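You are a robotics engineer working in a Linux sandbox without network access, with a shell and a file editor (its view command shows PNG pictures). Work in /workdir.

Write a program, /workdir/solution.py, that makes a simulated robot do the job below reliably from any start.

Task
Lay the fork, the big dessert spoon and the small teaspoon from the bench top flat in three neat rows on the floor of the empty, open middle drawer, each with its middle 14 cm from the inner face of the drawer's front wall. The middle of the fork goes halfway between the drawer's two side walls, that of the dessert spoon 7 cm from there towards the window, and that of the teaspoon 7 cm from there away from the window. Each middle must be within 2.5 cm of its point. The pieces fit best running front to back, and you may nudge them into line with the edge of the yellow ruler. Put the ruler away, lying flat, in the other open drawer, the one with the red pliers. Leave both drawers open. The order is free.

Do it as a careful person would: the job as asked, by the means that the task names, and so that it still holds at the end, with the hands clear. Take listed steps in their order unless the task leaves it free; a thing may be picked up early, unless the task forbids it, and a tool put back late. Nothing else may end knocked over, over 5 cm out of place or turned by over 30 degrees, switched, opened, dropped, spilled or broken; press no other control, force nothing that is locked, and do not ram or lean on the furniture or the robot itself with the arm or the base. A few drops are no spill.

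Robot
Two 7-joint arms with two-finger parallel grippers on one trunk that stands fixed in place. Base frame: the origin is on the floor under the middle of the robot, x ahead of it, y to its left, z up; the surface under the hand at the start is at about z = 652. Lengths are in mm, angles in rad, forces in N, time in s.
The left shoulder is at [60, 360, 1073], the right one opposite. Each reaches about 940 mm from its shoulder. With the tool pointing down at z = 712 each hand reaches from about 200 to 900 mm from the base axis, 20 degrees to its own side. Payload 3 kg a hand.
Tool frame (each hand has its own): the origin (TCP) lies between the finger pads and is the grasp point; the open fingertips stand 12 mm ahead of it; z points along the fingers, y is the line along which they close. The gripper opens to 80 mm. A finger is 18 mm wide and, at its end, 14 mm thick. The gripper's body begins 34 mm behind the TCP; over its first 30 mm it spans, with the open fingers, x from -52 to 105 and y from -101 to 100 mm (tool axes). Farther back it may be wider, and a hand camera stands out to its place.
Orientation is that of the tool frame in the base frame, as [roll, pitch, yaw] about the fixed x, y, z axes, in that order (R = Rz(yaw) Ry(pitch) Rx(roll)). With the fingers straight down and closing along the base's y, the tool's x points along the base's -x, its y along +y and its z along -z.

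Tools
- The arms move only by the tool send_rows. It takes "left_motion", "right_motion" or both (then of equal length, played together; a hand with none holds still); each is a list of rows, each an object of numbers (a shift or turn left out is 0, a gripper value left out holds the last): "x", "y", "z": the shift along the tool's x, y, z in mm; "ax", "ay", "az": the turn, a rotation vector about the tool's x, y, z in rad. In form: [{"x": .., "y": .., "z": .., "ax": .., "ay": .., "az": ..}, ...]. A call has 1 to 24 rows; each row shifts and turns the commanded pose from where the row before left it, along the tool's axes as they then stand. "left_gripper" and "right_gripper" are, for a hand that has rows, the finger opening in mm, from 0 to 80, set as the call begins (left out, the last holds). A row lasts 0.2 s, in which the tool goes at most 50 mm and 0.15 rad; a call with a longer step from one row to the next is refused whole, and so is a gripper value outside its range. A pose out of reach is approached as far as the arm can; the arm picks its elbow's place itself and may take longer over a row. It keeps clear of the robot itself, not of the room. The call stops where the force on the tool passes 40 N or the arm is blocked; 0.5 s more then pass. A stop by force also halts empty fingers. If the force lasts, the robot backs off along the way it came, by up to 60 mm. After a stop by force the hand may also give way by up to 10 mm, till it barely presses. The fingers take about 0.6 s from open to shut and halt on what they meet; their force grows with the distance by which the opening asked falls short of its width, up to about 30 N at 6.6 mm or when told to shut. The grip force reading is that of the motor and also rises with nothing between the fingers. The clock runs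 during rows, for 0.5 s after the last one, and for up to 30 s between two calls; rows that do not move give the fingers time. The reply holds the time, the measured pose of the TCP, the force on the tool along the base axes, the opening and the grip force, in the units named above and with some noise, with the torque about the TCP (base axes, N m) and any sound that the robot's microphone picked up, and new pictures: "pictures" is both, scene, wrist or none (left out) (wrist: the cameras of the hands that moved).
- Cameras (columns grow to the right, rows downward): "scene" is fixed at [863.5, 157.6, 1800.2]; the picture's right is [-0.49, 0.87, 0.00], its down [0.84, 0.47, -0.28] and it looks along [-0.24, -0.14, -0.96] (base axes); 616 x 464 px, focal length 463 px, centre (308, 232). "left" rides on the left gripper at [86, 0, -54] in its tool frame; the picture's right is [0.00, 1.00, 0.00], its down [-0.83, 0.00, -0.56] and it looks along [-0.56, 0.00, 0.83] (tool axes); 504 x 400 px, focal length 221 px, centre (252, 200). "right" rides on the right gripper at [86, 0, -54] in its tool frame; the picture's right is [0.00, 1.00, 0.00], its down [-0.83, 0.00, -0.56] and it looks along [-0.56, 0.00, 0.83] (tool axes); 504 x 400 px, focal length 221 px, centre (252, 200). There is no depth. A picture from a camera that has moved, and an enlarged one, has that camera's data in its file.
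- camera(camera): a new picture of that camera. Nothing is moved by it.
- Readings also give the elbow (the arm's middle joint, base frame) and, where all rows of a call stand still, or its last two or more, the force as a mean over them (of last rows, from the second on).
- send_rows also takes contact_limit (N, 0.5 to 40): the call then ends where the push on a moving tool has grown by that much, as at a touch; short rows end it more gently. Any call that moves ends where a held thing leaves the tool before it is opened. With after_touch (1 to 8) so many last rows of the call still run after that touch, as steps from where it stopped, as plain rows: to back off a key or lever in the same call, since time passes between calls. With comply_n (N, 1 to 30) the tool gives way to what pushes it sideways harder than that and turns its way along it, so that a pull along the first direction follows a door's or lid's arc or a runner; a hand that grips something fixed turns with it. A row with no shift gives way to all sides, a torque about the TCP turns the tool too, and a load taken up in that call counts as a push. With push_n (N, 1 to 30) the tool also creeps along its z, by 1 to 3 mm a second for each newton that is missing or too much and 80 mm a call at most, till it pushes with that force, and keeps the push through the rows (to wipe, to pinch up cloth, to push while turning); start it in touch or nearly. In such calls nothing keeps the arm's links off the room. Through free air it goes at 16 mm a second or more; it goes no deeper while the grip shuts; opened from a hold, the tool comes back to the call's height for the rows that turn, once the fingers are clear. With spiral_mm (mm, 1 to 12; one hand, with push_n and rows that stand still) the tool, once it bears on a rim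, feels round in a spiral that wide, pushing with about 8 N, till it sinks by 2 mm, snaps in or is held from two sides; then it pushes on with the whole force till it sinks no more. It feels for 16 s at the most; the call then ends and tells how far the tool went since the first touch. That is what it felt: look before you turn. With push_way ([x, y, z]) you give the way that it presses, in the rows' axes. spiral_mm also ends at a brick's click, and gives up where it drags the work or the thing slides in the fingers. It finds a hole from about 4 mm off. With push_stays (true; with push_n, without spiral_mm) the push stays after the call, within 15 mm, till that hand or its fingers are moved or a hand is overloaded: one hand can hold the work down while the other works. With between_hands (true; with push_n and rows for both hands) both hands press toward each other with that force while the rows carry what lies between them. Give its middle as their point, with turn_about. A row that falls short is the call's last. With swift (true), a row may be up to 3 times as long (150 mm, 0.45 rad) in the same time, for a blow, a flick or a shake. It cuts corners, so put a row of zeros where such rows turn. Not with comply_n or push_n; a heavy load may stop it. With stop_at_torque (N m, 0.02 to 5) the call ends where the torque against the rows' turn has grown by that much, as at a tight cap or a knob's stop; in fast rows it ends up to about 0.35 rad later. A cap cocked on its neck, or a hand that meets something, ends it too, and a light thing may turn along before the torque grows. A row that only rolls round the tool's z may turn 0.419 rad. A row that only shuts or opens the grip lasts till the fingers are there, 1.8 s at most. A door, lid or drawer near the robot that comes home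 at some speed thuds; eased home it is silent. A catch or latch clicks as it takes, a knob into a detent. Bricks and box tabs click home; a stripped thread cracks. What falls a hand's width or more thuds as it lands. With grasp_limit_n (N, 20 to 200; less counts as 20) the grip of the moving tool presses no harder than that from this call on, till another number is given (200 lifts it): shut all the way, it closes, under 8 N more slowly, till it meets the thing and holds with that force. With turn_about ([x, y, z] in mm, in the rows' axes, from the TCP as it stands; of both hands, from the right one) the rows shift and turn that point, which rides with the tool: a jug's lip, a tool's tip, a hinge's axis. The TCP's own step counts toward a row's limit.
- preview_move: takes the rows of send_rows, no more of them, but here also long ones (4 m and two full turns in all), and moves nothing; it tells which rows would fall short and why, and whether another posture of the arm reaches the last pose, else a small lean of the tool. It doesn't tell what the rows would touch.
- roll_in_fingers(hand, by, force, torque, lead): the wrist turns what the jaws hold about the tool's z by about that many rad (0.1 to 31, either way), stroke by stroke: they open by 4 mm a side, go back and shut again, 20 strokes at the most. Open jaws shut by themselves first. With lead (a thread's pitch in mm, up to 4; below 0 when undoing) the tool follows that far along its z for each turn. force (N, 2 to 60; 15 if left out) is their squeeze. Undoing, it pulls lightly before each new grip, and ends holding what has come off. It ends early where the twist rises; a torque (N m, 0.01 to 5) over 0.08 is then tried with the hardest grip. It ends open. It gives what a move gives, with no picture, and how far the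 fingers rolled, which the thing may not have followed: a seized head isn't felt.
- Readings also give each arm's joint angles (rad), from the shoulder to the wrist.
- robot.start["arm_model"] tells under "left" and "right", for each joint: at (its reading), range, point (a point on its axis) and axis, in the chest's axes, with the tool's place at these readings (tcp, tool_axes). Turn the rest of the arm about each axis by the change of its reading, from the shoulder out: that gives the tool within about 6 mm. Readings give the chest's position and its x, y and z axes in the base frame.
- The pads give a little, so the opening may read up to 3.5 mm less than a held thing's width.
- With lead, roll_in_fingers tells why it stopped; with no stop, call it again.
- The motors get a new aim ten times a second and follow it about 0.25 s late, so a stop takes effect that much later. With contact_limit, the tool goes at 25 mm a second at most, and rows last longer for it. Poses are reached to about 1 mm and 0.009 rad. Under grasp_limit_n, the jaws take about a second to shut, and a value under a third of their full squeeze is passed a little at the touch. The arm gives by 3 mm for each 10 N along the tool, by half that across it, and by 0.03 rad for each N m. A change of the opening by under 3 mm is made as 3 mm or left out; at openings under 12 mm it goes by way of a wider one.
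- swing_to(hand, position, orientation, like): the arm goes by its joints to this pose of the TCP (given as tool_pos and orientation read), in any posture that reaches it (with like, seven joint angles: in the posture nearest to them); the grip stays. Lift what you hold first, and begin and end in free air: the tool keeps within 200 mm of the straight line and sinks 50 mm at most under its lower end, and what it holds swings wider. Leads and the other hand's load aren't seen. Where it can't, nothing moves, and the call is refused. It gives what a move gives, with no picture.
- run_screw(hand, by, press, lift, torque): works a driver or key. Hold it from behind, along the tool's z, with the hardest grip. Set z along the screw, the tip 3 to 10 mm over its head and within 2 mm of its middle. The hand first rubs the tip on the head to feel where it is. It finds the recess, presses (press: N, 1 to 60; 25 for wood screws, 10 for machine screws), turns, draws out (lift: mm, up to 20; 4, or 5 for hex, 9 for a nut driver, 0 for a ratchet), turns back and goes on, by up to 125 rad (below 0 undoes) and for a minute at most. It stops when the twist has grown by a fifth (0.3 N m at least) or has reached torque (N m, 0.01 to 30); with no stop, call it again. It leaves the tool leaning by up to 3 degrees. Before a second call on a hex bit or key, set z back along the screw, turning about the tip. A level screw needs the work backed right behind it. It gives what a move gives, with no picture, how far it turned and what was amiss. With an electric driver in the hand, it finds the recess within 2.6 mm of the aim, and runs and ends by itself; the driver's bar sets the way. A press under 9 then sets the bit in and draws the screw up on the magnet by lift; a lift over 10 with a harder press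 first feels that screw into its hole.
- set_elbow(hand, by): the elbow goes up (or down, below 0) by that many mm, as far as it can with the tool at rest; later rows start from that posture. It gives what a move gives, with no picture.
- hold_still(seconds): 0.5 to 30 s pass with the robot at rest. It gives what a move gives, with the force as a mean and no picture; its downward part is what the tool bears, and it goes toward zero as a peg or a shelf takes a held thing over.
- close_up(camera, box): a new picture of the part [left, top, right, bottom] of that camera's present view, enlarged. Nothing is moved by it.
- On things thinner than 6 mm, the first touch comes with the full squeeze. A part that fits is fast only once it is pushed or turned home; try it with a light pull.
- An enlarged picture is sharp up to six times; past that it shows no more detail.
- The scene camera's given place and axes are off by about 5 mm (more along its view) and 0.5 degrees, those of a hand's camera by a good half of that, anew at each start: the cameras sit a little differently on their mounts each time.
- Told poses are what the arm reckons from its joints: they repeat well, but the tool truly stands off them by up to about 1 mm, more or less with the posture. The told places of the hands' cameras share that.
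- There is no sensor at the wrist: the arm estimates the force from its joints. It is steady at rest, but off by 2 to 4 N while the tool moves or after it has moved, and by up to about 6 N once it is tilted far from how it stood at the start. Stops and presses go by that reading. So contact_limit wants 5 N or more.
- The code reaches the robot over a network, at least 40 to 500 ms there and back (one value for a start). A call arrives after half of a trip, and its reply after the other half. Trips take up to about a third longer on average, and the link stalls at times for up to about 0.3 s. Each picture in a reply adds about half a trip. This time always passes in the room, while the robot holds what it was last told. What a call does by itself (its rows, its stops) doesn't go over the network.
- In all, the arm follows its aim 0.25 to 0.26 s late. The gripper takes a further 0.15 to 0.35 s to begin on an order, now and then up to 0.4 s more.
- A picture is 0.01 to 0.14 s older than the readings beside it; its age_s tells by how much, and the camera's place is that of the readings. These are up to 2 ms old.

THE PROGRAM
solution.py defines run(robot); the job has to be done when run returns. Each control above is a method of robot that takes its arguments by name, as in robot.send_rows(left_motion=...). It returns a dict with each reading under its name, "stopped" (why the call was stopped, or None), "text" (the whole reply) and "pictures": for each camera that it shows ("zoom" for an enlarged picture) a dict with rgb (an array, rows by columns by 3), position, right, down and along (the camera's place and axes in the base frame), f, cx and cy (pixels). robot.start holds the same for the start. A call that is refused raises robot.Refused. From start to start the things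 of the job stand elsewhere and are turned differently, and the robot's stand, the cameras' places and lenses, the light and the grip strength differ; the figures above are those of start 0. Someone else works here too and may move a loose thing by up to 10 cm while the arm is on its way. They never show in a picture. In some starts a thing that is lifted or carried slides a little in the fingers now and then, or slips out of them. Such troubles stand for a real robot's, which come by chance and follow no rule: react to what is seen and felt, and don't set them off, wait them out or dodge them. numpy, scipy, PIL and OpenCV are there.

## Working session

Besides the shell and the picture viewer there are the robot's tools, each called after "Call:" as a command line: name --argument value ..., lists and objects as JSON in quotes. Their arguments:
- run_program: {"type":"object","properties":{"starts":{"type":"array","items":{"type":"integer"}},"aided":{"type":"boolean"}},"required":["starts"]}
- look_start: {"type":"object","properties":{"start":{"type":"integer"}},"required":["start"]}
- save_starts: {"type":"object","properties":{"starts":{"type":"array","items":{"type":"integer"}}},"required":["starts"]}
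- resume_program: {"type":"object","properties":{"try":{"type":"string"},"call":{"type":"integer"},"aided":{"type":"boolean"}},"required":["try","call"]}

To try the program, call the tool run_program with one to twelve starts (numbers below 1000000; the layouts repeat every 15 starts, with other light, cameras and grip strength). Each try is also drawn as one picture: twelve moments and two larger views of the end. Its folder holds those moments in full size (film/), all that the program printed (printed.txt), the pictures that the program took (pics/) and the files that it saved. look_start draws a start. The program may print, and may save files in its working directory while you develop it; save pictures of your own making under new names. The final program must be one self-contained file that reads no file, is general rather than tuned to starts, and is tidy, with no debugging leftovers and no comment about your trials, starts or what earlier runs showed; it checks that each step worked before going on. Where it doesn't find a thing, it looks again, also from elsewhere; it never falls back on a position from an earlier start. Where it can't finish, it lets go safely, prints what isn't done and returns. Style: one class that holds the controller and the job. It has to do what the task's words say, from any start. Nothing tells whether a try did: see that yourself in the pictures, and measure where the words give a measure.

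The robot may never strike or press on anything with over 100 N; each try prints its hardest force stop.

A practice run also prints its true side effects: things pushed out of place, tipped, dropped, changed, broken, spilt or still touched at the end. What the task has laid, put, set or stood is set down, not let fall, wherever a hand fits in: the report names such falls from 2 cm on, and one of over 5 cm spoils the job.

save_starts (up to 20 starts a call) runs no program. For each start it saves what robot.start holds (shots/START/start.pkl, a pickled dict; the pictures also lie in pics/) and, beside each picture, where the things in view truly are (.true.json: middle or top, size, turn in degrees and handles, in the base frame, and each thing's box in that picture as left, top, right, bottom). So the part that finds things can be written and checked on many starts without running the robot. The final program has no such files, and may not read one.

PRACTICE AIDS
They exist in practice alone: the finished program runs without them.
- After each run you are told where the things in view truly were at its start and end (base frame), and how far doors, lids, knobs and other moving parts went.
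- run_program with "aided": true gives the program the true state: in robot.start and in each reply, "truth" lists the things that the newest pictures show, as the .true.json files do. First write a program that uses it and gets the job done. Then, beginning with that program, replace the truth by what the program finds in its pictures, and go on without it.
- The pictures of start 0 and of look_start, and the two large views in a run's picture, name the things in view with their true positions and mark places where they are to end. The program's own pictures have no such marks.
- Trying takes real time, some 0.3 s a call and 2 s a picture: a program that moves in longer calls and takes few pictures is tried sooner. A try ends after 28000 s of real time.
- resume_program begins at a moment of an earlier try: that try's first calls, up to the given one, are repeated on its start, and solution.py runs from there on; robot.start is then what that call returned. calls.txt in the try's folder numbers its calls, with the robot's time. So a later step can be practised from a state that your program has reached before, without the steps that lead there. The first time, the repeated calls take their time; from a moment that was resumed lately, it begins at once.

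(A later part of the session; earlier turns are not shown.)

```bash
cd /workdir && cat dev/ctl.py
```

```text
# ---------------------------------------------------------------- the hand

# A hand pose is (x, y, z, yaw, lean) of the TCP; a thing's pose is (x, y, z of its surface, yaw).
TIP = 12.3                                     # the TCP stands this high when the fingertips touch a surface
FINGER_OUT = 47                                # a fully open finger's middle stands this far from the TCP
SHOULDERS = {"left": np.array([60, 360, 1073]), "right": np.array([60, -360, 1073])}
WRIST_BACK, WRIST_SIDE, WRIST_REACH = 207, 88, 690
YAW_CENTRE, YAW_SPAN = {"left": -0.85, "right": 0.85}, 2.55
HAND_BODY = np.vstack([grid((-33, 33), (-101, -65, 65, 101), (-34, -100)), grid((-9, 9), (-14, 14), (-12,)),
                       grid((-52, 33, 57, 81, 105), (-30, 30), (-34, -100)), grid((-50, 50), (-50, 50), (-250,))])
UNDER_FINGERS = grid((-12, 12), (-55, 55), (TIP + 20,))
QUARTER_ROLL = Rotation.from_euler("z", np.pi / 2).as_matrix()


def tool_axes(yaw, lean):
    """Fingers down, hand turned by yaw (0: camera on the robot's side), fingers leant away from the camera."""
    angles = np.stack(np.broadcast_arrays(yaw, -np.asarray(lean)), -1)
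    return Rotation.from_euler("ZY", angles).as_matrix() * [-1, 1, -1]


def step_between(frame, other):
    """The shift and the turn that lead from one frame (TCP, axes) to another, in the first one's axes."""
    return np.r_[frame[1].T @ (other[0] - frame[0]), Rotation.from_matrix(frame[1].T @ other[1]).as_rotvec()]


def eased(rows, turn):
    """The shares of a way that are done after each row, for one that takes so many rows at full pace and this turn."""
    count = int(np.ceil(1.25 * max(rows, turn / 0.13, 0.1)))
    speed = np.minimum(1.0, 5 * np.minimum(np.arange(count) + 0.5, count - 0.5 - np.arange(count)) / count)
    return np.cumsum(speed) / speed.sum()


def in_reach(hand, poses):
    """Which hand poses the arm reaches with a bent elbow and room in its last joint."""
    fingers = tool_axes(poses[:, 3], poses[:, 4])[..., 2]
    arm = poses[:, :3] - WRIST_BACK * fingers - SHOULDERS[hand]
    along = (arm * fingers).sum(1)
    across = np.linalg.norm(arm - along[:, None] * fingers, axis=1) - WRIST_SIDE
    return (np.hypot(along, across) < WRIST_REACH) & (np.abs(wrap(poses[:, 3] - YAW_CENTRE[hand])) < YAW_SPAN)


def hand_at(hand, place, along, turn, lean, ahead=0.0, aside=0.0):
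    """The hand pose whose lowest fingertip edge is on the surface, at a point along a thing. Takes arrays too."""
    x, y, z, yaw = np.moveaxis(np.asarray(place, float), -1, 0)
    heading, ahead = wrap(yaw + turn, YAW_CENTRE[hand]), ahead - 5 * np.sin(lean)
    return np.stack(np.broadcast_arrays(
        x + along * np.cos(yaw) + ahead * np.cos(heading) - aside * np.sin(heading),
        y + along * np.sin(yaw) + ahead * np.sin(heading) + aside * np.cos(heading),
        z + TIP * np.cos(lean) + 9 * np.abs(np.sin(lean)), heading, lean), -1)


def raised(pose, by):
    return pose + np.array([0, 0, by, 0, 0])


def at_least(pose, height):
    return raised(pose, max(0.0, height - pose[2]))


def spots_along(shape, pitch):
    """Places along a thing, about its middle, at which a finger lies wholly beside it."""
    count = (shape.rim[-1, 0] - 10) // pitch
    return pitch * np.arange(-count, count + 1)


def box_gap(poses, half_length, half_width, points):
    """For level boxes about the poses: the distance to the nearest of the points, below 0 for one inside."""
    if not len(points):
        return np.full(len(poses), np.inf)
    local = np.abs(turned(points - poses[:, None, :3], -poses[:, 3:4]))
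    return np.maximum(local[..., 0] - np.reshape(half_length, (-1, 1)),
                      local[..., 1] - np.reshape(half_width, (-1, 1))).min(1)

# ---------------------------------------------------------------- the job


HANDS = {"fork": "left", "dessert spoon": "left", "teaspoon": "left", "ruler": "right"}
# Each thing's place in its hand's drawer: from the front wall, from the middle towards the window (left), and yaw.
PLACES = {"fork": (140, 0, 0), "dessert spoon": (140, 70, 0), "teaspoon": (140, -70, 0), "ruler": (138, 0, np.pi / 2)}
# Where along a thing it is best pinched, and between which limits the pinch is firm enough to carry it high.
GRIPS = {"fork": (-4, -48, 12), "dessert spoon": (0, -48, 22), "teaspoon": (0, -36, 14), "ruler": (0, -80, 80)}
SURVEY = [(520, 300, 1010, 0, -0.3), (600, 200, 990, 0, -0.6), (450, 220, 1060, 0, -0.2), (580, 360, 1060, 0, -0.5)]
CARRY, SLIDE = 32, 1.5                         # how high the fingertips go over a surface with a thing between them
DEEP = 10                                      # how much further the fingers reach round an overhanging ruler
ON_EDGE = 35                                   # how far the overhanging ruler's middle stays on the bench
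HANDOVER = (138, 0, 210, 1.75)                 # the ruler's pose over its drawer while it is passed between the hands
CLOSE_ENOUGH, TOLERANCE = 12, 20


class Job:
    """Lays the cutlery in its drawer with the left hand and puts the ruler away with the right one."""

    def __init__(self, robot):
        self.robot = robot
        self.readings = dict(robot.start)
        self.lenses = {}                       # a whole picture of each hand's camera
        self.mounts = {}                       # how far each hand's camera sits off its told place
        self.bench = None                      # origin on its front edge, x to the back
        self.drawers = {}
        self.height_doubt = 8.0
        self.pliers = np.zeros((0, 3))
        self.things = {}                       # the poses of the things whose place is known now
        self.shapes = {}                       # the model that each thing fitted when it was last seen
        self.last_place = {}
        self.set_down = set()                  # the things that were last let go resting in their drawer
        self.misses = dict.fromkeys(HANDS, 0)
        self.doubted = {}                      # where a thing was expected when a close look missed it
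        self.taken_from = None                 # the hand pose in which the thing now held was taken
        self.face_down = False                 # whether the ruler has landed on its printed side after a slip
        self.turn_overs = 0

    # ------------------------------------------------------------ moving

    def frame(self, hand):
        return (np.array(self.readings[f"{hand}_tool_pos"], float),
                Rotation.from_euler("xyz", self.readings[f"{hand}_orientation"]).as_matrix())

    def pose(self, hand):
        tcp, axes = self.frame(hand)
        yaw = wrap(np.arctan2(-axes[0, 1], axes[1, 1]), YAW_CENTRE[hand])
        return np.array([*tcp, yaw, np.arctan2(turned(axes[:, 2], -yaw)[0], -axes[2, 2])])

    def width(self, hand):
        return self.readings[f"{hand}_gripper_width"]

    def send(self, hand, rows, opening=None, **options):
        if opening is not None:
            options[f"{hand}_gripper"] = float(opening)
        reply = self.robot.send_rows(**{f"{hand}_motion": rows}, **options)
        self.readings.update(reply)
        return reply["stopped"]

    def follow(self, hand, frames, **options):
        """Take the hand through these frames (TCP, axes), one a row. Tells if it got to the last."""
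        steps = [step_between(*pair) for pair in zip([self.frame(hand)] + frames, frames)]
        rows = [dict(zip(("x", "y", "z", "ax", "ay", "az"), map(float, step))) for step in steps]
        if any(self.send(hand, rows[first:first + 24], **options) for first in range(0, len(rows), 24)):
            return False
        miss = step_between(self.frame(hand), frames[-1])
        return np.linalg.norm(miss[:3]) < 6 and np.linalg.norm(miss[3:]) < 0.05

    def move(self, hand, *targets, pace=45.0, **options):
        """Go straight from one hand pose to the next, at most `pace` mm a row."""
        start, frames = self.pose(hand), []
        roll = step_between((start[:3], tool_axes(*start[3:])), self.frame(hand))[3:]
        for target in np.array(targets, float):
            target[3] = wrap(target[3], YAW_CENTRE[hand])
            way = target - start
            for share in eased(np.linalg.norm(way[:3]) / pace, np.hypot(*way[3:]) + np.linalg.norm(roll)):
                stage = start + share * way
                frames.append((stage[:3], tool_axes(*stage[3:]) @ Rotation.from_rotvec((1 - share) * roll).as_matrix()))
            start, roll = target, np.zeros(3)
        return self.follow(hand, frames, **options)

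    def steer(self, hand, point, wanted, pace=45.0, **options):
        """Go straight to a point and turn the shortest way to any tool axes."""
        tcp, axes = self.frame(hand)
        turn = step_between((tcp, axes), (point, wanted))[3:]
        shares = eased(np.linalg.norm(point - tcp) / pace, np.linalg.norm(turn))
        return self.follow(hand, [(tcp + share * (point - tcp), axes @ Rotation.from_rotvec(share * turn).as_matrix())
                                  for share in shares], **options)

    def travel(self, hand, target, **options):
        """Take the hand to a pose: over the top of the furniture if need be, and by feel low down in a drawer."""
        here, target, low = self.pose(hand), np.array(target, float), self.bench[2] - 30
        target[3] = wrap(target[3], YAW_CENTRE[hand])
        path = [at_least(target, min(here[2], low))]
        if self.room(np.linspace(here, path[0], 20), UNDER_FINGERS).min() < 5:
            path = [at_least(here, low + 110), at_least(target, low + 110), at_least(target, low)]
        if not self.move(hand, *path, **options):
            return False
        return path[-1][2] < target[2] + 2 or self.move(hand, target, contact_limit=10)

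    def set_jaws(self, hand, opening):
        self.send(hand, [{}] * 3, opening)

    def touch_down(self, hand, target, beyond=9.0):
        """Sink gently to a pose, or a little beyond, until something is felt. Tells how far over it that was."""
        self.move(hand, raised(target, 9), pace=5, contact_limit=8)
        for _ in range(3):
            before = self.pose(hand)[2]
            self.move(hand, raised(target, -beyond), pace=2, contact_limit=6)
            height = self.pose(hand)[2]
            if height < target[2] + 1.5 or before - height < 1:
                break
        return height - target[2]

    # ------------------------------------------------------------ planning

    def on_bench(self, pose):
        return pose[2] > self.bench[2] - 30

    def bench_pose(self, x, y, yaw=0.0):
        return np.array([*to_base(self.bench, [x, y, 0]), self.bench[3] + yaw])

    def goal(self, name):
        drawer, (x, y, yaw) = self.drawers[HANDS[name]], PLACES[name]
        return np.array([*to_base(drawer, [x, y, 0]), drawer[3] + yaw])

    def handy_place(self, name):
        """A place on the bench from which a thing is easy to take: for the ruler, one where it overhangs."""
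        return self.bench_pose(ON_EDGE if name == "ruler" else 110, to_local(self.bench, self.goal(name)[:3])[1])

    def room(self, poses, load=()):
        """How far the hand and its load (points in the tool frame) stay from the bench and the drawers."""
        shape = np.vstack([HAND_BODY, *load])
        points = poses[:, None, :3] + shape @ np.swapaxes(tool_axes(poses[:, 3], poses[:, 4]), 1, 2)
        inward, _, up = np.moveaxis(to_local(self.bench, points), -1, 0)
        # Only the load may go under the bench: the hand must always be free to rise.
        under = np.where(np.arange(len(shape)) < len(HAND_BODY), -np.inf, -up - BENCH_THICKNESS)
        in_drawers = []
        for drawer in self.drawers.values():
            x, y, z = np.moveaxis(to_local(drawer, points), -1, 0)
            in_drawers.append(np.minimum.reduce([np.maximum(z - WALL_HEIGHT, np.minimum(x, HALF_INSIDE - np.abs(y))),
                                                 np.maximum(z - PANEL_HEIGHT, x - PANEL_BACK), z]))
        return np.minimum(np.maximum.reduce([-inward, up, under]), np.max(in_drawers, axis=0)).min(1)

    def neighbours(self, name, height):
        """Outline points of the other things that lie on the surface at this height."""
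        points = np.vstack([self.pliers] + [to_base(pose, self.shapes[other].points)
                                            for other, pose in self.things.items() if other != name])
        return points[np.abs(points[:, 2] - height) < 60]

    def plan_grasp(self, name):
        """The best way to pinch a thing where it lies, clear of its neighbours and of the furniture, or None."""
        hand, thing, shape, ruler = HANDS[name], self.things[name], self.shapes[name], name == "ruler"
        (best, first, last), on_bench = GRIPS[name], self.on_bench(thing)
        gaps = np.array([(12, 12), (8, 8), (5, 5), (3, 3), (3, 9), (9, 3), (4, 22), (22, 4), (4, 40), (40, 4)])
        along, flip, skew, lean, which = grid(
            spots_along(shape, 4), (0, np.pi), (0,) if ruler else (0, -0.25, 0.25, -0.5, 0.5),
            (0, -0.17, 0.17, -0.3, 0.3, -0.45), range(len(gaps))).T
        left, right = gaps[which.astype(int)].T
        halves = np.interp(along + [[-6], [0], [6]], *shape.rim[1:-1, :2].T)
        half = halves.max(0)
        opening = 2 * (half + 9 * np.abs(np.sin(skew))) / np.cos(skew) + left + right
        poses = hand_at(hand, thing, along, flip + skew, lean + shape.slope * np.cos(flip), aside=(left - right) / 2)
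        rise = (shape.slope > 0) * np.maximum(0, np.interp(along, *shape.rim[1:-1, ::2].T) - DEEP - 2)
        facing, room = poses[:, 3] - self.bench[3], self.room(poses + np.outer(rise, [0, 0, 1, 0, 0]))
        inward = (to_local(self.bench, poses[:, :3])[:, 0] + 9 * np.abs(np.cos(facing))
                  + (opening / 2 + 14) * np.abs(np.sin(facing)))
        firm = (along >= first) & (along <= last)
        deep = (ruler and on_bench) & firm & (inward < -7) & (lean == 0) & (np.cos(facing) > 0)
        good = ((opening <= 80) & (np.ptp(halves, axis=0) < 2.5) & (room > 5) & (firm | (shape.slope == 0))
                & ((not on_bench) | deep | (inward > 10)) & in_reach(hand, poses) & in_reach(hand, raised(poses, 80)))
        cost = (np.abs(along - best) / (25 if ruler else 12) + 8 * np.abs(skew) + 12 * np.abs(lean)
                + 8 / np.minimum(left, right) + np.abs(left - right) / 12 + np.maximum(0, 14 - room) / 2
                + 1.0 * (np.cos(facing) < -0.05))
        if not ruler:
            cost += 1.5 * (flip > 0)
        elif on_bench:                         # it lies at the crowded end of the bench, so its hand keeps to the front
            cost += np.maximum(0, inward - 120) / 12 - 30 * deep
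        else:                                  # the camera points away from the other hand
            cost += 2.0 * (np.sin(facing) < -0.5)
        gap = np.zeros(len(cost))
        gap[good] = box_gap(poses[good], 9 + 15 * np.abs(lean[good]), opening[good] / 2 + 14,
                            self.neighbours(name, thing[2]))
< truncated lines 258-396 >
...else 0.45 if likely and not model.slope else 0.56
                    if sight > (0.7 if on_bench else 0.55) and score > max(enough, 0.73 * (model.slope > 0)):
                        found.append((score - enough, pose, model))
            options.append([(0.0, None, None)] + sorted(found, key=lambda option: -option[0])[:5])
            if known is not None and not elsewhere:
                _, sight = match_poses([layer(view, self.shapes[name].cue, 0, mask)], self.shapes[name], known[None])
                if sight[0] > 0.7:
                    del self.things[name]
        for name, (_, pose, model) in zip(names, best_assignment(options)):
            if pose is not None:
                pose, model = self.propped(pose, model) if model.slope else (pose, model)
                self.things[name] = self.last_place[name] = pose
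                self.shapes[name] = model
                if name == "ruler" and name in self.set_down and self.misses[name] and self.turn_overs < 2:
                    self.face_down = not shows_scale(view, pose)

    def propped(self, pose, model):
        """A leaning ruler's pose and model, with the slope worked out from its foot and the edge that it rests on."""
        foot, reach = np.array([*to_base(pose, [model.rim[0, 0], 0, 0]), pose[3]]), np.arange(20, 310)
        line = to_base(foot, np.outer(reach, [1, 0, 0]))
        x, y, _ = to_local(self.drawers["right"], line).T
        edges = {FLOOR_UNDER_BENCH: to_local(self.bench, line)[:, 0] > 0, PANEL_HEIGHT: x < PANEL_BACK,
                 WALL_HEIGHT: np.abs(y) > HALF_INSIDE}
        for height, beyond in edges.items():
            slope = np.arctan2(height, reach[beyond.argmax()])
            if beyond.any() and abs(slope - model.slope) < 0.18:
                model = thing_model("ruler", slope)
                return np.array([*to_base(foot, [-model.rim[0, 0], 0, 0]), pose[3]]), model
        return pose, model

    def stations(self, name):
        """From where to look for a thing, as (on the bench?, hand pose), the likeliest first."""
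        drawer, last = self.drawers[HANDS[name]], self.last_place.get(name, self.handy_place(name))
        y = to_local(self.bench, last[:3])[1]
        over_bench = [(True, [*to_base(self.bench, [x, y + aside, z]), self.bench[3], lean]) for x, aside, z, lean in
                      [(80, 0, 240, -0.1), (130, 0, 290, -0.2), (100, 170, 240, -0.1), (100, -170, 240, -0.1)]]
        over_drawer = [(False, [*to_base(drawer, spot), drawer[3], lean]) for *spot, lean in
                       [(190, 0, 270, -0.45), (110, 0, 230, -0.2), (150, 70, 250, -0.25), (150, -70, 250, -0.25)]]
        # Every fourth miss, the other surface comes first, in case the thing was mistaken for something else.
        bench_first = self.on_bench(last) != (self.misses[name] % 4 == 3)
        near, far = (over_bench, over_drawer) if bench_first else (over_drawer, over_bench)
        first = near.pop(self.misses[name] // 2 % len(near))
        return [first, far[0]] + near + far[1:]

    def find(self, name):
        """Make sure that a thing's place is known, looking from one station after another."""
        for on_bench, station in self.stations(name):
            if name not in self.things:
                self.look(HANDS[name], on_bench, station)
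        return name in self.things

    def still_there(self, name):
        """From just over a thing: check that it lies where it was seen, and mend its pose if it shows well."""
        hand, expected = HANDS[name], self.things[name]
        view = make_view(*self.picture(hand), self.mounts[hand])
        mask, _ = self.surface(view, hand, self.on_bench(expected))
        pose, score, gain = track(view, mask, self.shapes[name], expected)
        if score > 0.42:
            self.things[name] = pose
        # Glare, shade or a neighbour can spoil the close view, so less will do in a drawer or after a vain miss.
        again = name in self.doubted and coincide(self.doubted.pop(name), expected, 15)
        if score > 0.15 if again or not self.on_bench(expected) else score > 0.42 and gain < 0.03:
            return True
        self.doubted[name] = expected
        return False

    # ------------------------------------------------------------ picking and laying

    def approach(self, name, grasp):
        """Bring the fingers just over a thing, opened for it. Gives the grasp as mended there, or None."""
        hand, over = HANDS[name], raised(grasp.pose, max(CARRY, grasp.lift))
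        if self.on_bench(grasp.place):
            arrived = self.move(hand, raised(over, 40), over, opening=80)
        else:
            arrived = self.travel(hand, over, opening=80)
        grasp = self.plan_grasp(name) if arrived and self.still_there(name) else None
        if grasp is None:
            return None
        arrived = self.travel(hand, raised(grasp.pose, max(CARRY, grasp.lift)), pace=10, opening=grasp.opening)
        return grasp if arrived else None

    def holds(self, hand, grasp):
        return self.width(hand) > max(1.5, grasp.width - 5.5)

    def pick(self, name, grasp):
        """Pinch a thing from just over it and lift it a little. Tells whether it came along."""
        hand = HANDS[name]
        over = self.touch_down(hand, raised(grasp.pose, grasp.rise), beyond=0 if grasp.rise else 9)
        if over > self.height_doubt:
            return False
        self.set_jaws(hand, 0)
        self.set_down.discard(name)
        if not self.holds(hand, grasp) or self.width(hand) > grasp.width + 5:
            self.set_jaws(hand, grasp.opening)
            return False
        self.taken_from = self.pose(hand)
        if not grasp.rise and self.height_doubt > abs(over):
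            for pose in (self.bench, grasp.place, *self.drawers.values(), *self.things.values()):
                pose[2] += over
            self.height_doubt = 3.0
        return self.move(hand, raised(self.taken_from, grasp.lift - grasp.rise), pace=15) and self.holds(hand, grasp)

    def carry(self, name, grasp, place):
        """Take the held thing to just over a place, low, and turned while it is still over the bench."""
        hand, (x, y, _) = HANDS[name], to_local(self.bench, place[:3])
        if not self.on_bench(grasp.place):
            target = hand_at(hand, place, *grasp.grip)
            return self.move(hand, raised(target, grasp.lift), raised(target, CARRY)) and self.holds(hand, grasp)
        if self.on_bench(place):
            y = to_local(self.bench, grasp.place[:3])[1]
            moves = [[self.bench_pose(x, y, grasp.place[3] - self.bench[3]), place]]
        else:
            yaw = place[3] - self.bench[3]
            moves = [[self.bench_pose(60, y, yaw)], [self.bench_pose(x, y, yaw), place]]
        for stops in moves:
            arrived = self.move(hand, *raised(hand_at(hand, stops, *grasp.grip), grasp.lift))
            if not (arrived and self.holds(hand, grasp)):
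                return False
        return True

    def lay(self, name, grasp):
        """Lay the held thing in its drawer if this grasp is good for that, else on the bench for a better one."""
        hand = HANDS[name]
        from_bench = self.on_bench(grasp.place)
        place = self.plan_set_down(name, grasp, self.goal(name)) if grasp.firm or not from_bench else None
        if place is None and from_bench:
            place = self.plan_set_down(name, grasp, self.handy_place(name))
        if place is None:
            return False
        arrived = self.carry(name, grasp, place)
        if to_local(self.bench, self.pose(hand)[:3])[0] < -60 or arrived:
            self.last_place[name] = place
        if not arrived:
            return False
        target = hand_at(hand, place, *grasp.grip)
        if grasp.lift > SLIDE and self.touch_down(hand, target) > 15:
            return False
        if not self.holds(hand, grasp):
            return False
        if not self.on_bench(place):
            self.set_down.add(name)
        self.let_go(hand)
        return True

    def let_go(self, hand):
        """Take the fingertips' weight off the surface and open them just enough."""
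        self.move(hand, raised(self.pose(hand), 1))
        self.set_jaws(hand, min(80, self.width(hand) + 14))
        self.taken_from = None

    def put_back(self, hand):
        """Set down what the hand still holds where it came from or, failing that, on whatever is below."""
        origin, self.taken_from = self.taken_from, None
        if origin is None:
            return
        self.set_jaws(hand, 0)
        if self.width(hand) < 1.5:
            return
        if not self.travel(hand, raised(origin, CARRY + DEEP)):
            origin = raised(self.pose(hand), self.drawers[hand][2] - self.pose(hand)[2])
        self.touch_down(hand, origin, 2)
        self.let_go(hand)

    def drag(self, name):
        """Press lightly on a thing that can't be pinched where it lies, and draw it along."""
        hand, plan = HANDS[name], self.plan_drag(name)
        if plan is None or not self.travel(hand, raised(plan.start, CARRY), opening=plan.opening):
            return False
        over = self.touch_down(hand, plan.start)
        if over > 20:
            return False
        down = tool_axes(*plan.start[3:]).T @ [0, 0, -1]
        self.set_down.discard(name)
        return self.move(hand, raised(plan.start + plan.way, over), pace=8, push_n=5, push_way=down.tolist())

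    def ruler_held_at(self, grasp, x, y, z, yaw, lean=0.0):
        """The right hand's pose with the pinched ruler at this place over its drawer."""
        drawer, (along, flip, _) = self.drawers["right"], grasp.grip
        yaw += drawer[3] + np.pi * (np.cos(yaw + drawer[3] - grasp.place[3]) < 0)
        return hand_at("right", [*to_base(drawer, [x, y, z]), yaw], along, flip, lean)

    def deepen(self, grasp):
        """Rest the pinched ruler with one end up on the side wall, and take it deeper between the fingers."""
        rest, over_floor = (self.ruler_held_at(grasp, 138, y, 37, np.pi / 2, 0.25) for y in (56, 10))
        if not self.move("right", raised(over_floor, 8), raised(rest, 8), rest, pace=20):
            return False
        self.set_jaws("right", grasp.opening)
        self.move("right", raised(rest, -DEEP))
        self.set_jaws("right", 0)
        return self.holds("right", grasp)

    def roll_over(self, grasp, end, level):
        """Raise the ruler to the waiting left hand, which takes it by one end, rolls it and hands it back."""
        held = raised(self.ruler_held_at(grasp, *HANDOVER), -DEEP)
        if not (self.move("right", held) and self.steer("left", end, level @ QUARTER_ROLL)):
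            return False
        self.set_jaws("left", 0)
        if self.width("left") < 1:
            return False
        self.set_jaws("right", 80)
        if self.steer("left", end, level) and self.steer("left", end, level @ QUARTER_ROLL.T):
            self.face_down, self.turn_overs = False, self.turn_overs + 1
        self.set_jaws("right", 0)
        return self.holds("right", grasp)

    def turn_over(self, grasp):
        """Lay the ruler printed side up again, with the left hand's help."""
        drawer = self.drawers["right"]
        high = np.array([*to_base(drawer, HANDOVER[:3]), drawer[3] + HANDOVER[3]])
        end, waiting, above = to_base(high, [(141, 0, 1.5), (220, 0, 1.5), (220, 0, 60)])
        level = tool_axes(high[3], -np.pi / 2)
        ready = all(self.steer("left", point, level @ QUARTER_ROLL, opening=80) for point in (above, waiting))
        grasp = self.approach("ruler", grasp) if ready else None
        worked = (grasp is not None and self.pick("ruler", grasp) and self.deepen(grasp)
                  and self.roll_over(grasp, end, level))
        self.set_jaws("left", 80)
        self.steer("left", waiting, self.frame("left")[1])
        worked = worked and self.lay("ruler", grasp)
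        self.put_back("right")
        self.steer("left", above, level)
        self.park("left")
        return worked

    def handle(self, name):
        """Bring a thing one step nearer to its place. It has to be looked for anew afterwards."""
        hand, grasp = HANDS[name], self.plan_grasp(name)
        try:
            if grasp is None:
                worked = self.drag(name)
            elif name == "ruler" and self.face_down and name in self.set_down:
                worked = self.turn_over(grasp)
            else:
                grasp = self.approach(name, grasp)
                worked = grasp is not None and self.pick(name, grasp) and self.lay(name, grasp)
        except self.robot.Refused:
            worked = False
        self.misses[name] += not worked
        del self.things[name]
        self.put_back(hand)
        self.move(hand, raised(self.pose(hand), 60))

    def is_done(self, name, within):
        if name not in self.things or name not in self.set_down or self.on_bench(self.things[name]):
            return False
        miss = self.things[name] - self.goal(name)
        if name == "ruler":
            return not self.face_down
        return np.hypot(*miss[:2]) < within and abs(np.sin(miss[3])) < within / 120

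    def put_away(self, names):
        """Handle these things, those astray in the drawer first, until each is seen to lie in its place."""
        def turn(name):
            known = name in self.things
            return (tries[name] // 4, known, known and self.plan_grasp(name) is None,
                    known and self.on_bench(self.things[name]))

        tries = dict.fromkeys(names, 0)
        self.things = {name: pose for name, pose in self.things.items() if name not in names}
        while waiting := [name for name in names if tries[name] < 12 and not self.is_done(name, CLOSE_ENOUGH)]:
            name = min(waiting, key=turn)
            if name in self.things:
                tries[name] += 1
                self.handle(name)
            if not self.find(name):
                tries[name] += 6

    def park(self, hand):
        drawer = self.drawers[hand]
        self.travel(hand, [*to_base(drawer, [130, 80 if hand == "left" else -40, 350]), drawer[3], 0], opening=80)

    def run(self):
        try:
            if not self.survey():
                print("Nothing is done: the two open drawers, one of them with the pliers, were not found.")
                return
            self.park("right")
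            for names in (CUTLERY, ["ruler"], CUTLERY):        # the last round checks that the rows still hold
                self.put_away(names)
                self.park(HANDS[names[0]])
        except self.robot.Refused as refusal:
            print("Stopped, as the robot refused a call:", refusal)
        for name in HANDS:
            if name not in self.things:
                print(f"Not done: the {name} was not found.")
            elif not self.is_done(name, TOLERANCE):
                print(f"Not done: the {name} is not properly set down in its place.")


def run(robot):
    Job(robot).run()
```

```bash
cd /workdir && sed -n 255,400p dev/ctl.py
```

```text
        gap = np.zeros(len(cost))
        gap[good] = box_gap(poses[good], 9 + 15 * np.abs(lean[good]), opening[good] / 2 + 14,
                            self.neighbours(name, thing[2]))
        if gap.max() <= 1.5:
            return None
        k = np.where(gap > 1.5, cost + 12 / np.maximum(gap, 1.5), np.inf).argmin()
        return SimpleNamespace(
            place=thing.copy(), grip=(along[k], flip[k], lean[k]), pose=poses[k], opening=opening[k], width=2 * half[k],
            rise=-DEEP if deep[k] else rise[k], firm=deep[k] if ruler else firm[k],
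            lift=SLIDE if ruler and on_bench and not deep[k] else CARRY + (shape.slope > 0) * shape.rim[-1, 2])

    def plan_set_down(self, name, grasp, goal):
        """The place nearest to the goal at which there is room for the held thing and the hand, or None."""
        hand, steps = HANDS[name], np.array([0, -3, 3, -6, 6, -10, 10, -15, 15, -22, 22, -32, 32, -45, 45, -65, 65])
        table = grid(steps[steps >= 0] if self.on_bench(goal) else steps, steps, (0,),
                     (0, np.pi, grasp.place[3] - goal[3]))
        places = np.column_stack([to_base(goal, table[:, :3]), goal[3] + table[:, 3]])
        poses, start = hand_at(hand, places, *grasp.grip), hand_at(hand, grasp.place, *grasp.grip[:2], grasp.pose[4])
        outline = to_base(grasp.place, self.shapes[name].points[::3])
        load = (outline - raised(start, grasp.rise)[:3]) @ tool_axes(*start[3:])
        ways = raised(np.linspace(start, poses, 8), max(CARRY, grasp.lift))
        room = self.room(ways.reshape(-1, 5), load).reshape(8, -1)
        others, (length, half) = self.neighbours(name, goal[2]), RIMS[name][:, :2].max(0)
        good = ((self.room(raised(poses, CARRY), load) > 10) & (self.room(poses) > 8) & in_reach(hand, poses)
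                & (box_gap(places, length, half, others) > 4) & (box_gap(poses, 9, grasp.width / 2 + 21, others) > 2)
                & (self.on_bench(grasp.place) | (room.min(0) > np.minimum(room[0], 7) - 1)))
        cost = (np.hypot(table[:, 0], table[:, 1]) + 100 * np.abs(np.sin(table[:, 3]))
                + (np.abs(poses[:, 3] - start[3]) if name == "ruler" else 1 - np.cos(table[:, 3])))
        return places[np.where(good, cost, np.inf).argmin()] if good.any() else None

    def plan_drag(self, name):
        """How the closed fingertips, or one of the open ones, can drag a thing towards open ground, or None."""
        hand, thing, shape = HANDS[name], self.things[name], self.shapes[name]
        others, (length, half) = self.neighbours(name, thing[2]), shape.rim[:, :2].max(0)
        wish = ((self.handy_place(name) if self.on_bench(thing) else self.goal(name)) - thing)[:2].clip(-90, 90)
        along, turn, lean, aside = grid(spots_along(shape, 8), np.arange(24) * np.pi / 12,
                                        0.15 * np.arange(-6, 3), (0, -FINGER_OUT, FINGER_OUT)).T
        line = thing + (name == "ruler") * np.r_[9 * wish / max(np.linalg.norm(wish), 1), 0, 0]
        poses = hand_at(hand, line, along, turn, lean, 9 * np.sign(lean) * np.cos(lean) - 7 * np.sin(lean), aside)
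        # What slopes is pressed near its low end, with an idle finger further down the slope.
        room, best = self.room(poses), -0.7 * length * (shape.slope > 0)
        good = np.flatnonzero((room > 3) & in_reach(hand, poses) & in_reach(hand, raised(poses, 80))
                              & (shape.slope * (along + 0.4 * length) <= 0) & (shape.slope * aside * np.sin(turn) >= 0))
        good = good[box_gap(poses[good], 12, 14 + 40 * (aside[good] != 0), others) > 2]
        cost = (np.abs(along - best) / 25 + 6 * np.abs(lean) + np.maximum(0, 14 - room) / 2 + 1.0 * (aside != 0)
                + np.abs(wrap(poses[:, 3] - self.bench[3])) / 2)
        plans = []
        for way in np.pad(grid(*[(1, 0.7, 0.4, 0)] * 2) * wish, ((0, 0), (0, 3))):
            fits = good[(self.room(poses[good] + way) > 6) & in_reach(hand, poses[good] + way)]
            if len(fits) and np.linalg.norm(way) > 8:
                k, crowded = fits[cost[fits].argmin()], box_gap((thing + way[:4])[None], length, half, others)[0] < 0
                plans.append(SimpleNamespace(
                    start=raised(poses[k], np.interp(along[k], *shape.rim[1:-1, ::2].T)), way=way,
                    opening=80.0 * (aside[k] != 0), cost=cost[k] + np.linalg.norm(wish - way[:2]) / 8 + 5 * crowded))
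        return min(plans, key=lambda plan: plan.cost, default=None)

    # ------------------------------------------------------------ looking

    def picture(self, hand, region=None):
        """A picture from the hand's camera, enlarged to the given points if there are any, and the hand's state."""
        tcp, axes = self.frame(hand)
        if region is None:
            self.lenses[hand] = self.robot.camera(camera=hand)["pictures"][hand]
            return self.lenses[hand], tcp, axes, self.width(hand)
        lens = self.lenses[hand]
        whole = np.array(lens["rgb"].shape[1::-1])
        seen = ((region - tcp) @ axes - CAMERA_PLACE) @ CAMERA_AXES.T
        pixels = ([lens["cx"], lens["cy"]] + lens["f"] * seen[:, :2] / np.maximum(seen[:, 2:], 1)).clip(0, whole)
        size = whole * np.clip((np.ptp(pixels, axis=0) / whole).max(), 0.4, 1)
        corner = ((pixels.min(0) + pixels.max(0) - size) / 2).clip(0, whole - size)
        box = [int(round(value)) for value in (*corner, *(corner + size))]
        return self.robot.close_up(camera=hand, box=box)["pictures"]["zoom"], tcp, axes, self.width(hand)

    def survey(self):
        """Find the bench's edge and both drawers, from more stations if the first ones leave a doubt."""
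        shots = {hand: [] for hand in SHOULDERS}
        for stations in (SURVEY[:2], SURVEY[2:]):
            for station in stations:
                for hand, side in (("right", -1), ("left", 1)):
                    self.move(hand, np.multiply(station, [1, side, 1, 1, 1]), opening=80)
                    shots[hand].append(self.picture(hand))
            if self.fit_room(shots):
                return True
        return False

    def fit_room(self, shots):
        views = {}
        for hand, taken in shots.items():
            offset, score = camera_offset([make_view(*shot, np.zeros(4)) for shot in taken])
            self.mounts[hand] = offset * (score > 0.4)
            views[hand] = [make_view(*shot, self.mounts[hand]) for shot in taken]
        starts = grid(np.arange(480, 800, 4), [0], [BENCH_HEIGHT], np.arange(-0.3, 0.31, 0.01))
        self.bench, score = fit_furniture(views["left"] + views["right"], BENCH_MODEL, starts, (3, 0, 4, 0.005))
        found = score > 0.3
        for hand, side in (("right", -1), ("left", 1)):
            starts = grid(np.arange(-400, -150, 5), side * np.arange(0, 461, 5), [-FLOOR_UNDER_BENCH])
            starts = np.column_stack([to_base(self.bench, starts), np.full(len(starts), self.bench[3])])
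            self.drawers[hand], score = fit_furniture(views[hand], DRAWER_MODEL, starts, (3, 3, 0, 0))
            found = found and score > 0.45
        return found and any([self.find_pliers(view) for view in views["right"]])

    def find_pliers(self, view):
        """Note where the pliers lie, by their red handles and the jaws that may stand out at either end."""
        drawer = self.drawers["right"]
        pixels = np.argwhere(view.red & (floor_mask(view, self.bench, drawer) > 0))[:, ::-1]
        if len(pixels) < 100:
            return False
        handles = on_plane(view, pixels[::len(pixels) // 50], drawer[2] + 10)
        lengthwise = np.linalg.svd(handles - handles.mean(0))[2][0]
        self.pliers = np.vstack([handles + reach * lengthwise for reach in (-65, 0, 65)])
        return True

    def surface(self, view, hand, on_bench):
        """Where in a view the hand's things may show, on the bench or in its drawer, and that surface's height."""
        if on_bench:
            return bench_mask(view, self.bench), self.bench[2]
        drawer = self.drawers[hand]
        return floor_mask(view, self.bench, drawer) if hand == "left" else front_mask(view, self.bench), drawer[2]

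    def look(self, hand, on_bench, station):
        """Look down on the bench or into the hand's drawer, and bring the hand's things there up to date."""
        nearer = np.linspace(station, [*(SHOULDERS[hand][:2] + [450, 0]), *station[2:]], 40)
        self.travel(hand, nearer[in_reach(hand, nearer).argmax()], opening=80)
        floor = to_base(self.drawers[hand], grid((-10, 400), (-210, 210), (0,)))
        view = make_view(*self.picture(hand, None if on_bench or hand == "right" else floor), self.mounts[hand])
        mask, height = self.surface(view, hand, on_bench)
        if hand == "right" and not on_bench:
            self.find_pliers(view)

        def allowed(poses):
            inward = to_local(self.bench, poses[:, :3])[:, 0]
            return (inward > -10) & (inward < 300) if on_bench else inward < 100

        names, options = [name for name in HANDS if HANDS[name] == hand], []
        for name in names:
            known, found = self.things.get(name), []
            elsewhere = known is not None and self.on_bench(known) != on_bench
            for model in MODELS[name][:1 if on_bench else None]:
                shown = view.clear if model.rim[-1, 2] > FLOOR_UNDER_BENCH else mask
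                for score, sight, pose in sightings(view, shown, model, height, allowed):
                    likely = not on_bench or (known is not None and coincide(known, pose, 15))
                    enough = 0.8 if elsewhere else 0.45 if likely and not model.slope else 0.56
                    if sight > (0.7 if on_bench else 0.55) and score > max(enough, 0.73 * (model.slope > 0)):
                        found.append((score - enough, pose, model))
            options.append([(0.0, None, None)] + sorted(found, key=lambda option: -option[0])[:5])
            if known is not None and not elsewhere:
```

```bash
cd /workdir && ls runs/039_start506 runs/039_start506/pics | head -60; sed -n 1,200p runs/039_start506/calls.txt | cut -c1-170
```

```text
runs/039_start506:
calls.txt
film
film.png
pics
printed.txt
solution.py

runs/039_start506/pics:
000_left.json
000_left.png
000_right.json
000_right.png
000_scene.json
000_scene.png
002_right.json
002_right.png
004_left.json
004_left.png
006_right.json
006_right.png
009_left.json
009_left.png
013_left.json
013_left.png
015_left.json
015_left.png
019_left.json
019_left.png
022_left.json
022_left.png
039_zoom.json
039_zoom.png
042_left.json
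042_left.png
059_zoom.json
059_zoom.png
062_left.json
062_left.png
079_zoom.json
079_zoom.png
083_right.json
083_right.png
086_right.json
086_right.png
098_right.json
098_right.png
101_right.json
101_right.png
114_right.json
114_right.png
116_right.json
116_right.png
133_right.json
133_right.png
137_zoom.json
137_zoom.png
1 1.6 s send_rows
2 1.7 s camera
3 3.0 s send_rows
4 3.1 s camera
5 4.5 s send_rows
6 4.6 s camera
7 6.3 s send_rows
8 6.4 s camera
9 11.1 s send_rows
10 12.7 s send_rows
11 12.8 s camera
12 17.0 s send_rows
13 17.1 s camera
14 18.2 s send_rows
15 19.7 s send_rows
16 19.8 s camera
17 24.0 s send_rows
18 24.2 s camera
19 26.0 s send_rows
20 27.8 s send_rows
21 30.0 s send_rows
22 31.8 s send_rows
23 33.1 s send_rows
24 34.2 s send_rows
25 37.1 s send_rows
26 38.9 s send_rows
27 41.1 s send_rows
28 42.0 s send_rows
29 43.6 s send_rows
30 44.7 s send_rows
31 46.6 s send_rows
32 46.7 s close_up
33 50.9 s send_rows
34 51.0 s camera
35 52.8 s send_rows
36 54.7 s send_rows
37 57.1 s send_rows
38 58.9 s send_rows
39 60.1 s send_rows
40 61.6 s send_rows
41 64.5 s send_rows
42 66.3 s send_rows
43 68.6 s send_rows
44 69.4 s send_rows
45 71.0 s send_rows
46 72.0 s send_rows
47 73.8 s send_rows
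48 74.0 s close_up
49 77.7 s send_rows
50 77.8 s camera
51 79.4 s send_rows
52 81.2 s send_rows
53 83.5 s send_rows
54 85.1 s send_rows
55 86.3 s send_rows
56 87.8 s send_rows
57 90.6 s send_rows
58 92.5 s send_rows
59 94.8 s send_rows
60 95.6 s send_rows
61 97.2 s send_rows
62 98.2 s send_rows
63 100.2 s send_rows
64 100.3 s close_up
65 103.1 s send_rows
66 105.9 s send_rows
67 106.0 s camera
68 110.2 s send_rows
69 110.3 s camera
70 111.9 s send_rows
71 113.8 s send_rows
72 116.2 s send_rows
73 118.3 s send_rows
74 119.1 s send_rows
75 121.4 s send_rows
76 122.6 s send_rows
77 123.6 s send_rows
78 126.4 s send_rows
79 126.5 s camera
80 130.3 s send_rows
81 130.5 s camera
82 132.0 s send_rows
83 133.8 s send_rows
84 136.2 s send_rows
85 138.3 s send_rows
86 139.1 s send_rows
87 141.9 s send_rows
88 142.8 s send_rows
89 144.2 s send_rows
90 145.9 s send_rows
91 147.5 s send_rows
92 147.7 s camera
93 150.5 s send_rows
94 150.6 s camera
95 152.1 s send_rows
96 154.6 s send_rows
97 156.4 s send_rows
98 158.0 s send_rows
99 159.4 s send_rows
100 163.3 s send_rows
101 166.1 s send_rows
102 168.1 s send_rows
103 170.5 s send_rows
104 171.3 s send_rows
105 172.9 s send_rows
106 173.9 s send_rows
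107 177.7 s send_rows
108 177.8 s camera
109 182.6 s send_rows
110 184.2 s send_rows
111 184.3 s close_up
112 187.1 s send_rows
```

```bash
cd /workdir && cat > dev/probe.py <<'EOF'
def run(robot):
    print(robot.start.get("stopped"))
    print(robot.start.get("text", "")[:900])
EOF
cp dev/probe.py solution.py; sed -n 55,75p runs/039_start501/calls.txt
```

```text
55 95.5 s send_rows
56 97.2 s send_rows
57 98.4 s send_rows
58 100.3 s send_rows
59 100.5 s close_up
60 103.3 s send_rows
61 106.1 s send_rows
62 106.2 s camera
63 111.2 s send_rows
64 111.3 s camera
65 113.3 s send_rows
66 117.2 s send_rows
67 117.4 s camera
68 122.3 s send_rows
69 122.5 s camera
70 124.0 s send_rows
71 125.9 s send_rows
72 128.5 s send_rows
73 130.2 s send_rows
74 131.1 s send_rows
75 135.2 s send_rows
```

Call:
resume_program --try "039_start506" --call 64

```text
start 506: the program ran to its end; ended at 100 s after 0 calls; force stops 0; side effects: none; picture: runs/041_start506/film.png
truly, at the start (base frame, mm): fork middle [781.0, 214.0, 811.0], turned -10.0 degrees; silverware drawer inside top [540.0, 200.0, 652.0], turned -90.0 degrees; dessert spoon middle [799.0, 300.0, 809.0], turned 15.0 degrees; teaspoon middle [796.0, 95.0, 807.0], turned -20.0 degrees; ruler middle [774.0, -236.0, 801.0], turned 103.0 degrees; tool drawer inside top [540.0, -265.0, 652.0], turned -90.0 degrees; tool drawer middle [525.0, -265.0, 674.0], slid to 330.0 (shut 0.0, open 330.0); pliers middle [437.0, -172.0, 660.0], turned -86.0 degrees; silverware drawer middle [525.0, 200.0, 674.0], slid to 330.0 (shut 0.0, open 330.0)
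truly, at the end (base frame, mm): fork middle [523.0, 197.0, 663.0], turned 0.0 degrees; silverware drawer inside top [540.0, 200.0, 652.0], turned -90.0 degrees; dessert spoon middle [523.0, 267.0, 661.0], turned 1.0 degrees; teaspoon middle [522.0, 127.0, 659.0], turned 0.0 degrees; ruler middle [774.0, -236.0, 801.0], turned 103.0 degrees; tool drawer inside top [540.0, -265.0, 652.0], turned -90.0 degrees; silverware drawer middle [525.0, 200.0, 674.0], slid to 330.0 (shut 0.0, open 330.0); tool drawer middle [525.0, -265.0, 674.0], slid to 330.0 (shut 0.0, open 330.0); pliers middle [437.0, -172.0, 660.0], turned -86.0 degrees; small letter stamp middle [970.0, 271.0, 803.0], turned -82.0 degrees; small letter stamp middle [965.0, 303.0, 803.0], turned -96.0 degrees; punch pin middle [900.0, -460.0, 873.0], slid to 0.0 (shut 0.0, open 16.0); heart stamp middle [995.0, 243.0, 803.0], turned -87.0 degrees; punch lever middle [925.0, -460.0, 1048.0], turned to -0.0 degrees (shut 0.0, open 80.0)
truly, parts that move: tool drawer slides from 0 (shut) to 330 (open) mm: 330 at the start, 330 to 330 on the way, 330 at the end; silverware drawer slides from 0 (shut) to 330 (open) mm: 330 at the start, 330 to 330 on the way, 330 at the end; punch lever turns from 0 (shut) to 80 (open) degrees: -0 at the start, -0 to -0 on the way, -0 at the end; punch pin slides from 0 (shut) to 16 (open) mm: 0 at the start, 0 to 0 on the way, 0 at the end
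None
1.60 times; it has an f, cx and cy of its own
```

Call:
resume_program --try "039_start506" --call 112

```text
start 506: the program ran to its end; ended at 186 s after 0 calls; force stops 1, the hardest at 66 N; side effects: ruler doesn't lie flat; picture: runs/042_start506/film.png
truly, at the start (base frame, mm): fork middle [781.0, 214.0, 811.0], turned -10.0 degrees; silverware drawer inside top [540.0, 200.0, 652.0], turned -90.0 degrees; dessert spoon middle [799.0, 300.0, 809.0], turned 15.0 degrees; teaspoon middle [796.0, 95.0, 807.0], turned -20.0 degrees; ruler middle [774.0, -236.0, 801.0], turned 103.0 degrees; tool drawer inside top [540.0, -265.0, 652.0], turned -90.0 degrees; tool drawer middle [525.0, -265.0, 674.0], slid to 330.0 (shut 0.0, open 330.0); pliers middle [437.0, -172.0, 660.0], turned -86.0 degrees; silverware drawer middle [525.0, 200.0, 674.0], slid to 330.0 (shut 0.0, open 330.0)
truly, at the end (base frame, mm): fork middle [523.0, 197.0, 663.0], turned 0.0 degrees; silverware drawer inside top [540.0, 200.0, 652.0], turned -90.0 degrees; dessert spoon middle [523.0, 267.0, 661.0], turned 1.0 degrees; teaspoon middle [522.0, 127.0, 659.0], turned 0.0 degrees; ruler middle [554.0, -383.0, 702.0], turned 117.0 degrees; tool drawer inside top [540.0, -265.0, 652.0], turned -90.0 degrees; punch lever middle [925.0, -460.0, 1048.0], turned to -0.0 degrees (shut 0.0, open 80.0); punch pin middle [900.0, -460.0, 873.0], slid to 0.0 (shut 0.0, open 16.0); silverware drawer middle [525.0, 200.0, 674.0], slid to 330.0 (shut 0.0, open 330.0)
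truly, parts that move: tool drawer slides from 0 (shut) to 330 (open) mm: 330 at the start, 330 to 330 on the way, 330 at the end; silverware drawer slides from 0 (shut) to 330 (open) mm: 330 at the start, 330 to 330 on the way, 330 at the end; punch pin slides from 0 (shut) to 16 (open) mm: 0 at the start, 0 to 0 on the way, 0 at the end; punch lever turns from 0 (shut) to 80 (open) degrees: -0 at the start, -0 to -0 on the way, -0 at the end
None
t: 186.4
left_tool_pos: [514.6, 276.7, 1002.8]
left_orientation: [-3.135, 0.002, -3.136]
left_contact_force: [0.2, 0.3, -0.1]
left_ft_torque: [0.12, -0.15, -0.09]
left_gripper_width: 79.6
left_grip_force: 0.0
left_joint angles: [0.021, -0.169, 0.157, 2.45, 0.045, 0.855, 0.152]
left_elbow: [86.8, 346.9, 1397.8]
right_tool_pos: [650.8, -446.9, 1070.1]
right_orientation: [-3.134, 0.002, -2.101]
right_contact_force: [0.5, 0.0, -0.4]
right_ft_torque: [-0.01, 0.12, -0.04]
right_gripper_width: 80.0
right_grip_force: 0.1
right_joint angles: [-0.175, 0.145, 0.03, 1.888, -0.005, 1.101, -1.182]
right_elbow: [186.1, -380.1, 1374.0]
left joints allow a turn about the tool's z of: [3.84, -1.92]
chest position: [0.2, -0.0, 1073.0]
chest axes: [[1.0, 0.0001, -0.0001], [-0.0001, 1.0, 0.0001], [0.0001, -0.0001, 1.0]]
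stops so far: 1, the hardest at 66 N
```

Call:
resume_program --try "039_start506" --call 80

```text
start 506: the program ran to its end; ended at 132 s after 0 calls; force stops 0; side effects: ruler was dropped, not set down; ruler was let fall 5 cm into its place; picture: runs/043_start506/film.png
truly, at the start (base frame, mm): fork middle [781.0, 214.0, 811.0], turned -10.0 degrees; silverware drawer inside top [540.0, 200.0, 652.0], turned -90.0 degrees; dessert spoon middle [799.0, 300.0, 809.0], turned 15.0 degrees; teaspoon middle [796.0, 95.0, 807.0], turned -20.0 degrees; ruler middle [774.0, -236.0, 801.0], turned 103.0 degrees; tool drawer inside top [540.0, -265.0, 652.0], turned -90.0 degrees; tool drawer middle [525.0, -265.0, 674.0], slid to 330.0 (shut 0.0, open 330.0); pliers middle [437.0, -172.0, 660.0], turned -86.0 degrees; silverware drawer middle [525.0, 200.0, 674.0], slid to 330.0 (shut 0.0, open 330.0)
truly, at the end (base frame, mm): fork middle [523.0, 197.0, 663.0], turned 0.0 degrees; silverware drawer inside top [540.0, 200.0, 652.0], turned -90.0 degrees; dessert spoon middle [523.0, 267.0, 661.0], turned 1.0 degrees; teaspoon middle [522.0, 127.0, 659.0], turned 0.0 degrees; ruler middle [686.0, -264.0, 801.0], turned -179.0 degrees; tool drawer middle [525.0, -265.0, 674.0], slid to 330.0 (shut 0.0, open 330.0); pliers middle [437.0, -172.0, 660.0], turned -86.0 degrees; silverware drawer middle [525.0, 200.0, 674.0], slid to 330.0 (shut 0.0, open 330.0); punch lever middle [925.0, -460.0, 1048.0], turned to -0.0 degrees (shut 0.0, open 80.0); steel dish middle [1039.0, -151.0, 814.0], turned -90.0 degrees; blue masking tape roll middle [1044.0, -142.0, 816.0], turned -90.0 degrees
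truly, parts that move: tool drawer slides from 0 (shut) to 330 (open) mm: 330 at the start, 330 to 330 on the way, 330 at the end; silverware drawer slides from 0 (shut) to 330 (open) mm: 330 at the start, 330 to 330 on the way, 330 at the end; punch pin slides from 0 (shut) to 16 (open) mm: 0 at the start, 0 to 0 on the way, 0 at the end; punch lever turns from 0 (shut) to 80 (open) degrees: -0 at the start, -0 to -0 on the way, -0 at the end
None
t: 131.9
left_tool_pos: [514.0, 276.2, 1001.0]
left_orientation: [3.138, -0.004, -3.141]
left_contact_force: [0.9, 0.6, 1.0]
left_ft_torque: [-0.02, -0.05, 0.07]
left_gripper_width: 79.6
left_grip_force: 0.0
left_joint angles: [0.023, -0.164, 0.159, 2.449, 0.031, 0.859, 0.159]
left_elbow: [87.8, 345.9, 1397.8]
right_tool_pos: [684.5, -266.6, 845.3]
right_orientation: [3.135, -0.005, -3.136]
right_contact_force: [-0.7, 1.0, 0.2]
right_ft_torque: [-0.02, -0.06, 0.03]
right_gripper_width: 80.0
right_grip_force: 0.1
right_joint angles: [0.131, 0.557, 0.017, 1.899, -0.002, 0.689, 0.141]
right_elbow: [295.1, -328.1, 1298.0]
right joints allow a turn about the tool's z of: [2.443, -4.363]
chest position: [0.2, -0.1, 1073.0]
chest axes: [[1.0, 0.0, -0.0001], [0.0, 1.0, 0.0001], [0.0001, -0.0001, 1.0]]
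```

```bash
cd /workdir && ls runs/042_start506 runs/043_start506; paste <(awk '{printf "%d %.1f %.1f %s\n",$1,$2,$2-p,$4; p=$2}' runs/039_start506/calls.txt) <(awk '{printf "%.1f %.1f\n",$2,$2-p; p=$2}' runs/042_start506/calls.txt) <(awk '{printf "%.1f %.1f\n",$2,$2-p; p=$2}' runs/043_start506/calls.txt) | sed -n 60,112p
```

```text
runs/042_start506:
calls.txt
film
film.png
printed.txt
solution.py

runs/043_start506:
calls.txt
film
film.png
printed.txt
solution.py
60 95.6 0.8 send_rows	95.6 0.8	95.6 0.8
61 97.2 1.6 send_rows	97.2 1.6	97.2 1.6
62 98.2 1.0 send_rows	98.2 1.0	98.2 1.0
63 100.2 2.0 send_rows	100.2 2.0	100.2 2.0
64 100.3 0.1 close_up	100.3 0.1	100.3 0.1
65 103.1 2.8 send_rows	103.1 2.8	103.1 2.8
66 105.9 2.8 send_rows	105.9 2.8	105.9 2.8
67 106.0 0.1 camera	106.0 0.1	106.0 0.1
68 110.2 4.2 send_rows	110.2 4.2	110.2 4.2
69 110.3 0.1 camera	110.3 0.1	110.3 0.1
70 111.9 1.6 send_rows	111.9 1.6	111.9 1.6
71 113.8 1.9 send_rows	113.8 1.9	113.8 1.9
72 116.2 2.4 send_rows	116.2 2.4	116.2 2.4
73 118.3 2.1 send_rows	118.3 2.1	118.3 2.1
74 119.1 0.8 send_rows	119.1 0.8	119.1 0.8
75 121.4 2.3 send_rows	123.0 3.9	123.0 3.9
76 122.6 1.2 send_rows	124.2 1.2	124.2 1.2
77 123.6 1.0 send_rows	125.2 1.0	125.2 1.0
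78 126.4 2.8 send_rows	128.0 2.8	128.0 2.8
79 126.5 0.1 camera	128.1 0.1	128.1 0.1
80 130.3 3.8 send_rows	131.9 3.8	131.9 3.8
81 130.5 0.2 camera	132.1 0.2	
82 132.0 1.5 send_rows	133.6 1.5	
83 133.8 1.8 send_rows	135.4 1.8	
84 136.2 2.4 send_rows	137.8 2.4	
85 138.3 2.1 send_rows	139.4 1.6	
86 139.1 0.8 send_rows	140.3 0.9	
87 141.9 2.8 send_rows	143.1 2.8	
88 142.8 0.9 send_rows	143.9 0.8	
89 144.2 1.4 send_rows	145.5 1.6	
90 145.9 1.7 send_rows	146.6 1.1	
91 147.5 1.6 send_rows	148.3 1.7	
92 147.7 0.2 camera	148.4 0.1	
93 150.5 2.8 send_rows	151.2 2.8	
94 150.6 0.1 camera	151.4 0.2	
95 152.1 1.5 send_rows	152.9 1.5	
96 154.6 2.5 send_rows	155.3 2.4	
97 156.4 1.8 send_rows	156.7 1.4	
98 158.0 1.6 send_rows	158.3 1.6	
99 159.4 1.4 send_rows	159.7 1.4	
100 163.3 3.9 send_rows	163.6 3.9	
101 166.1 2.8 send_rows	166.5 2.9	
102 168.1 2.0 send_rows	167.6 1.1	
103 170.5 2.4 send_rows	169.0 1.4	
104 171.3 0.8 send_rows	169.8 0.8	
105 172.9 1.6 send_rows	171.4 1.6	
106 173.9 1.0 send_rows	173.2 1.8	
107 177.7 3.8 send_rows	177.0 3.8	
108 177.8 0.1 camera	177.1 0.1	
109 182.6 4.8 send_rows	181.9 4.8	
110 184.2 1.6 send_rows	183.5 1.6	
111 184.3 0.1 close_up	183.6 0.1	
112 187.1 2.8 send_rows	186.4 2.8	
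```

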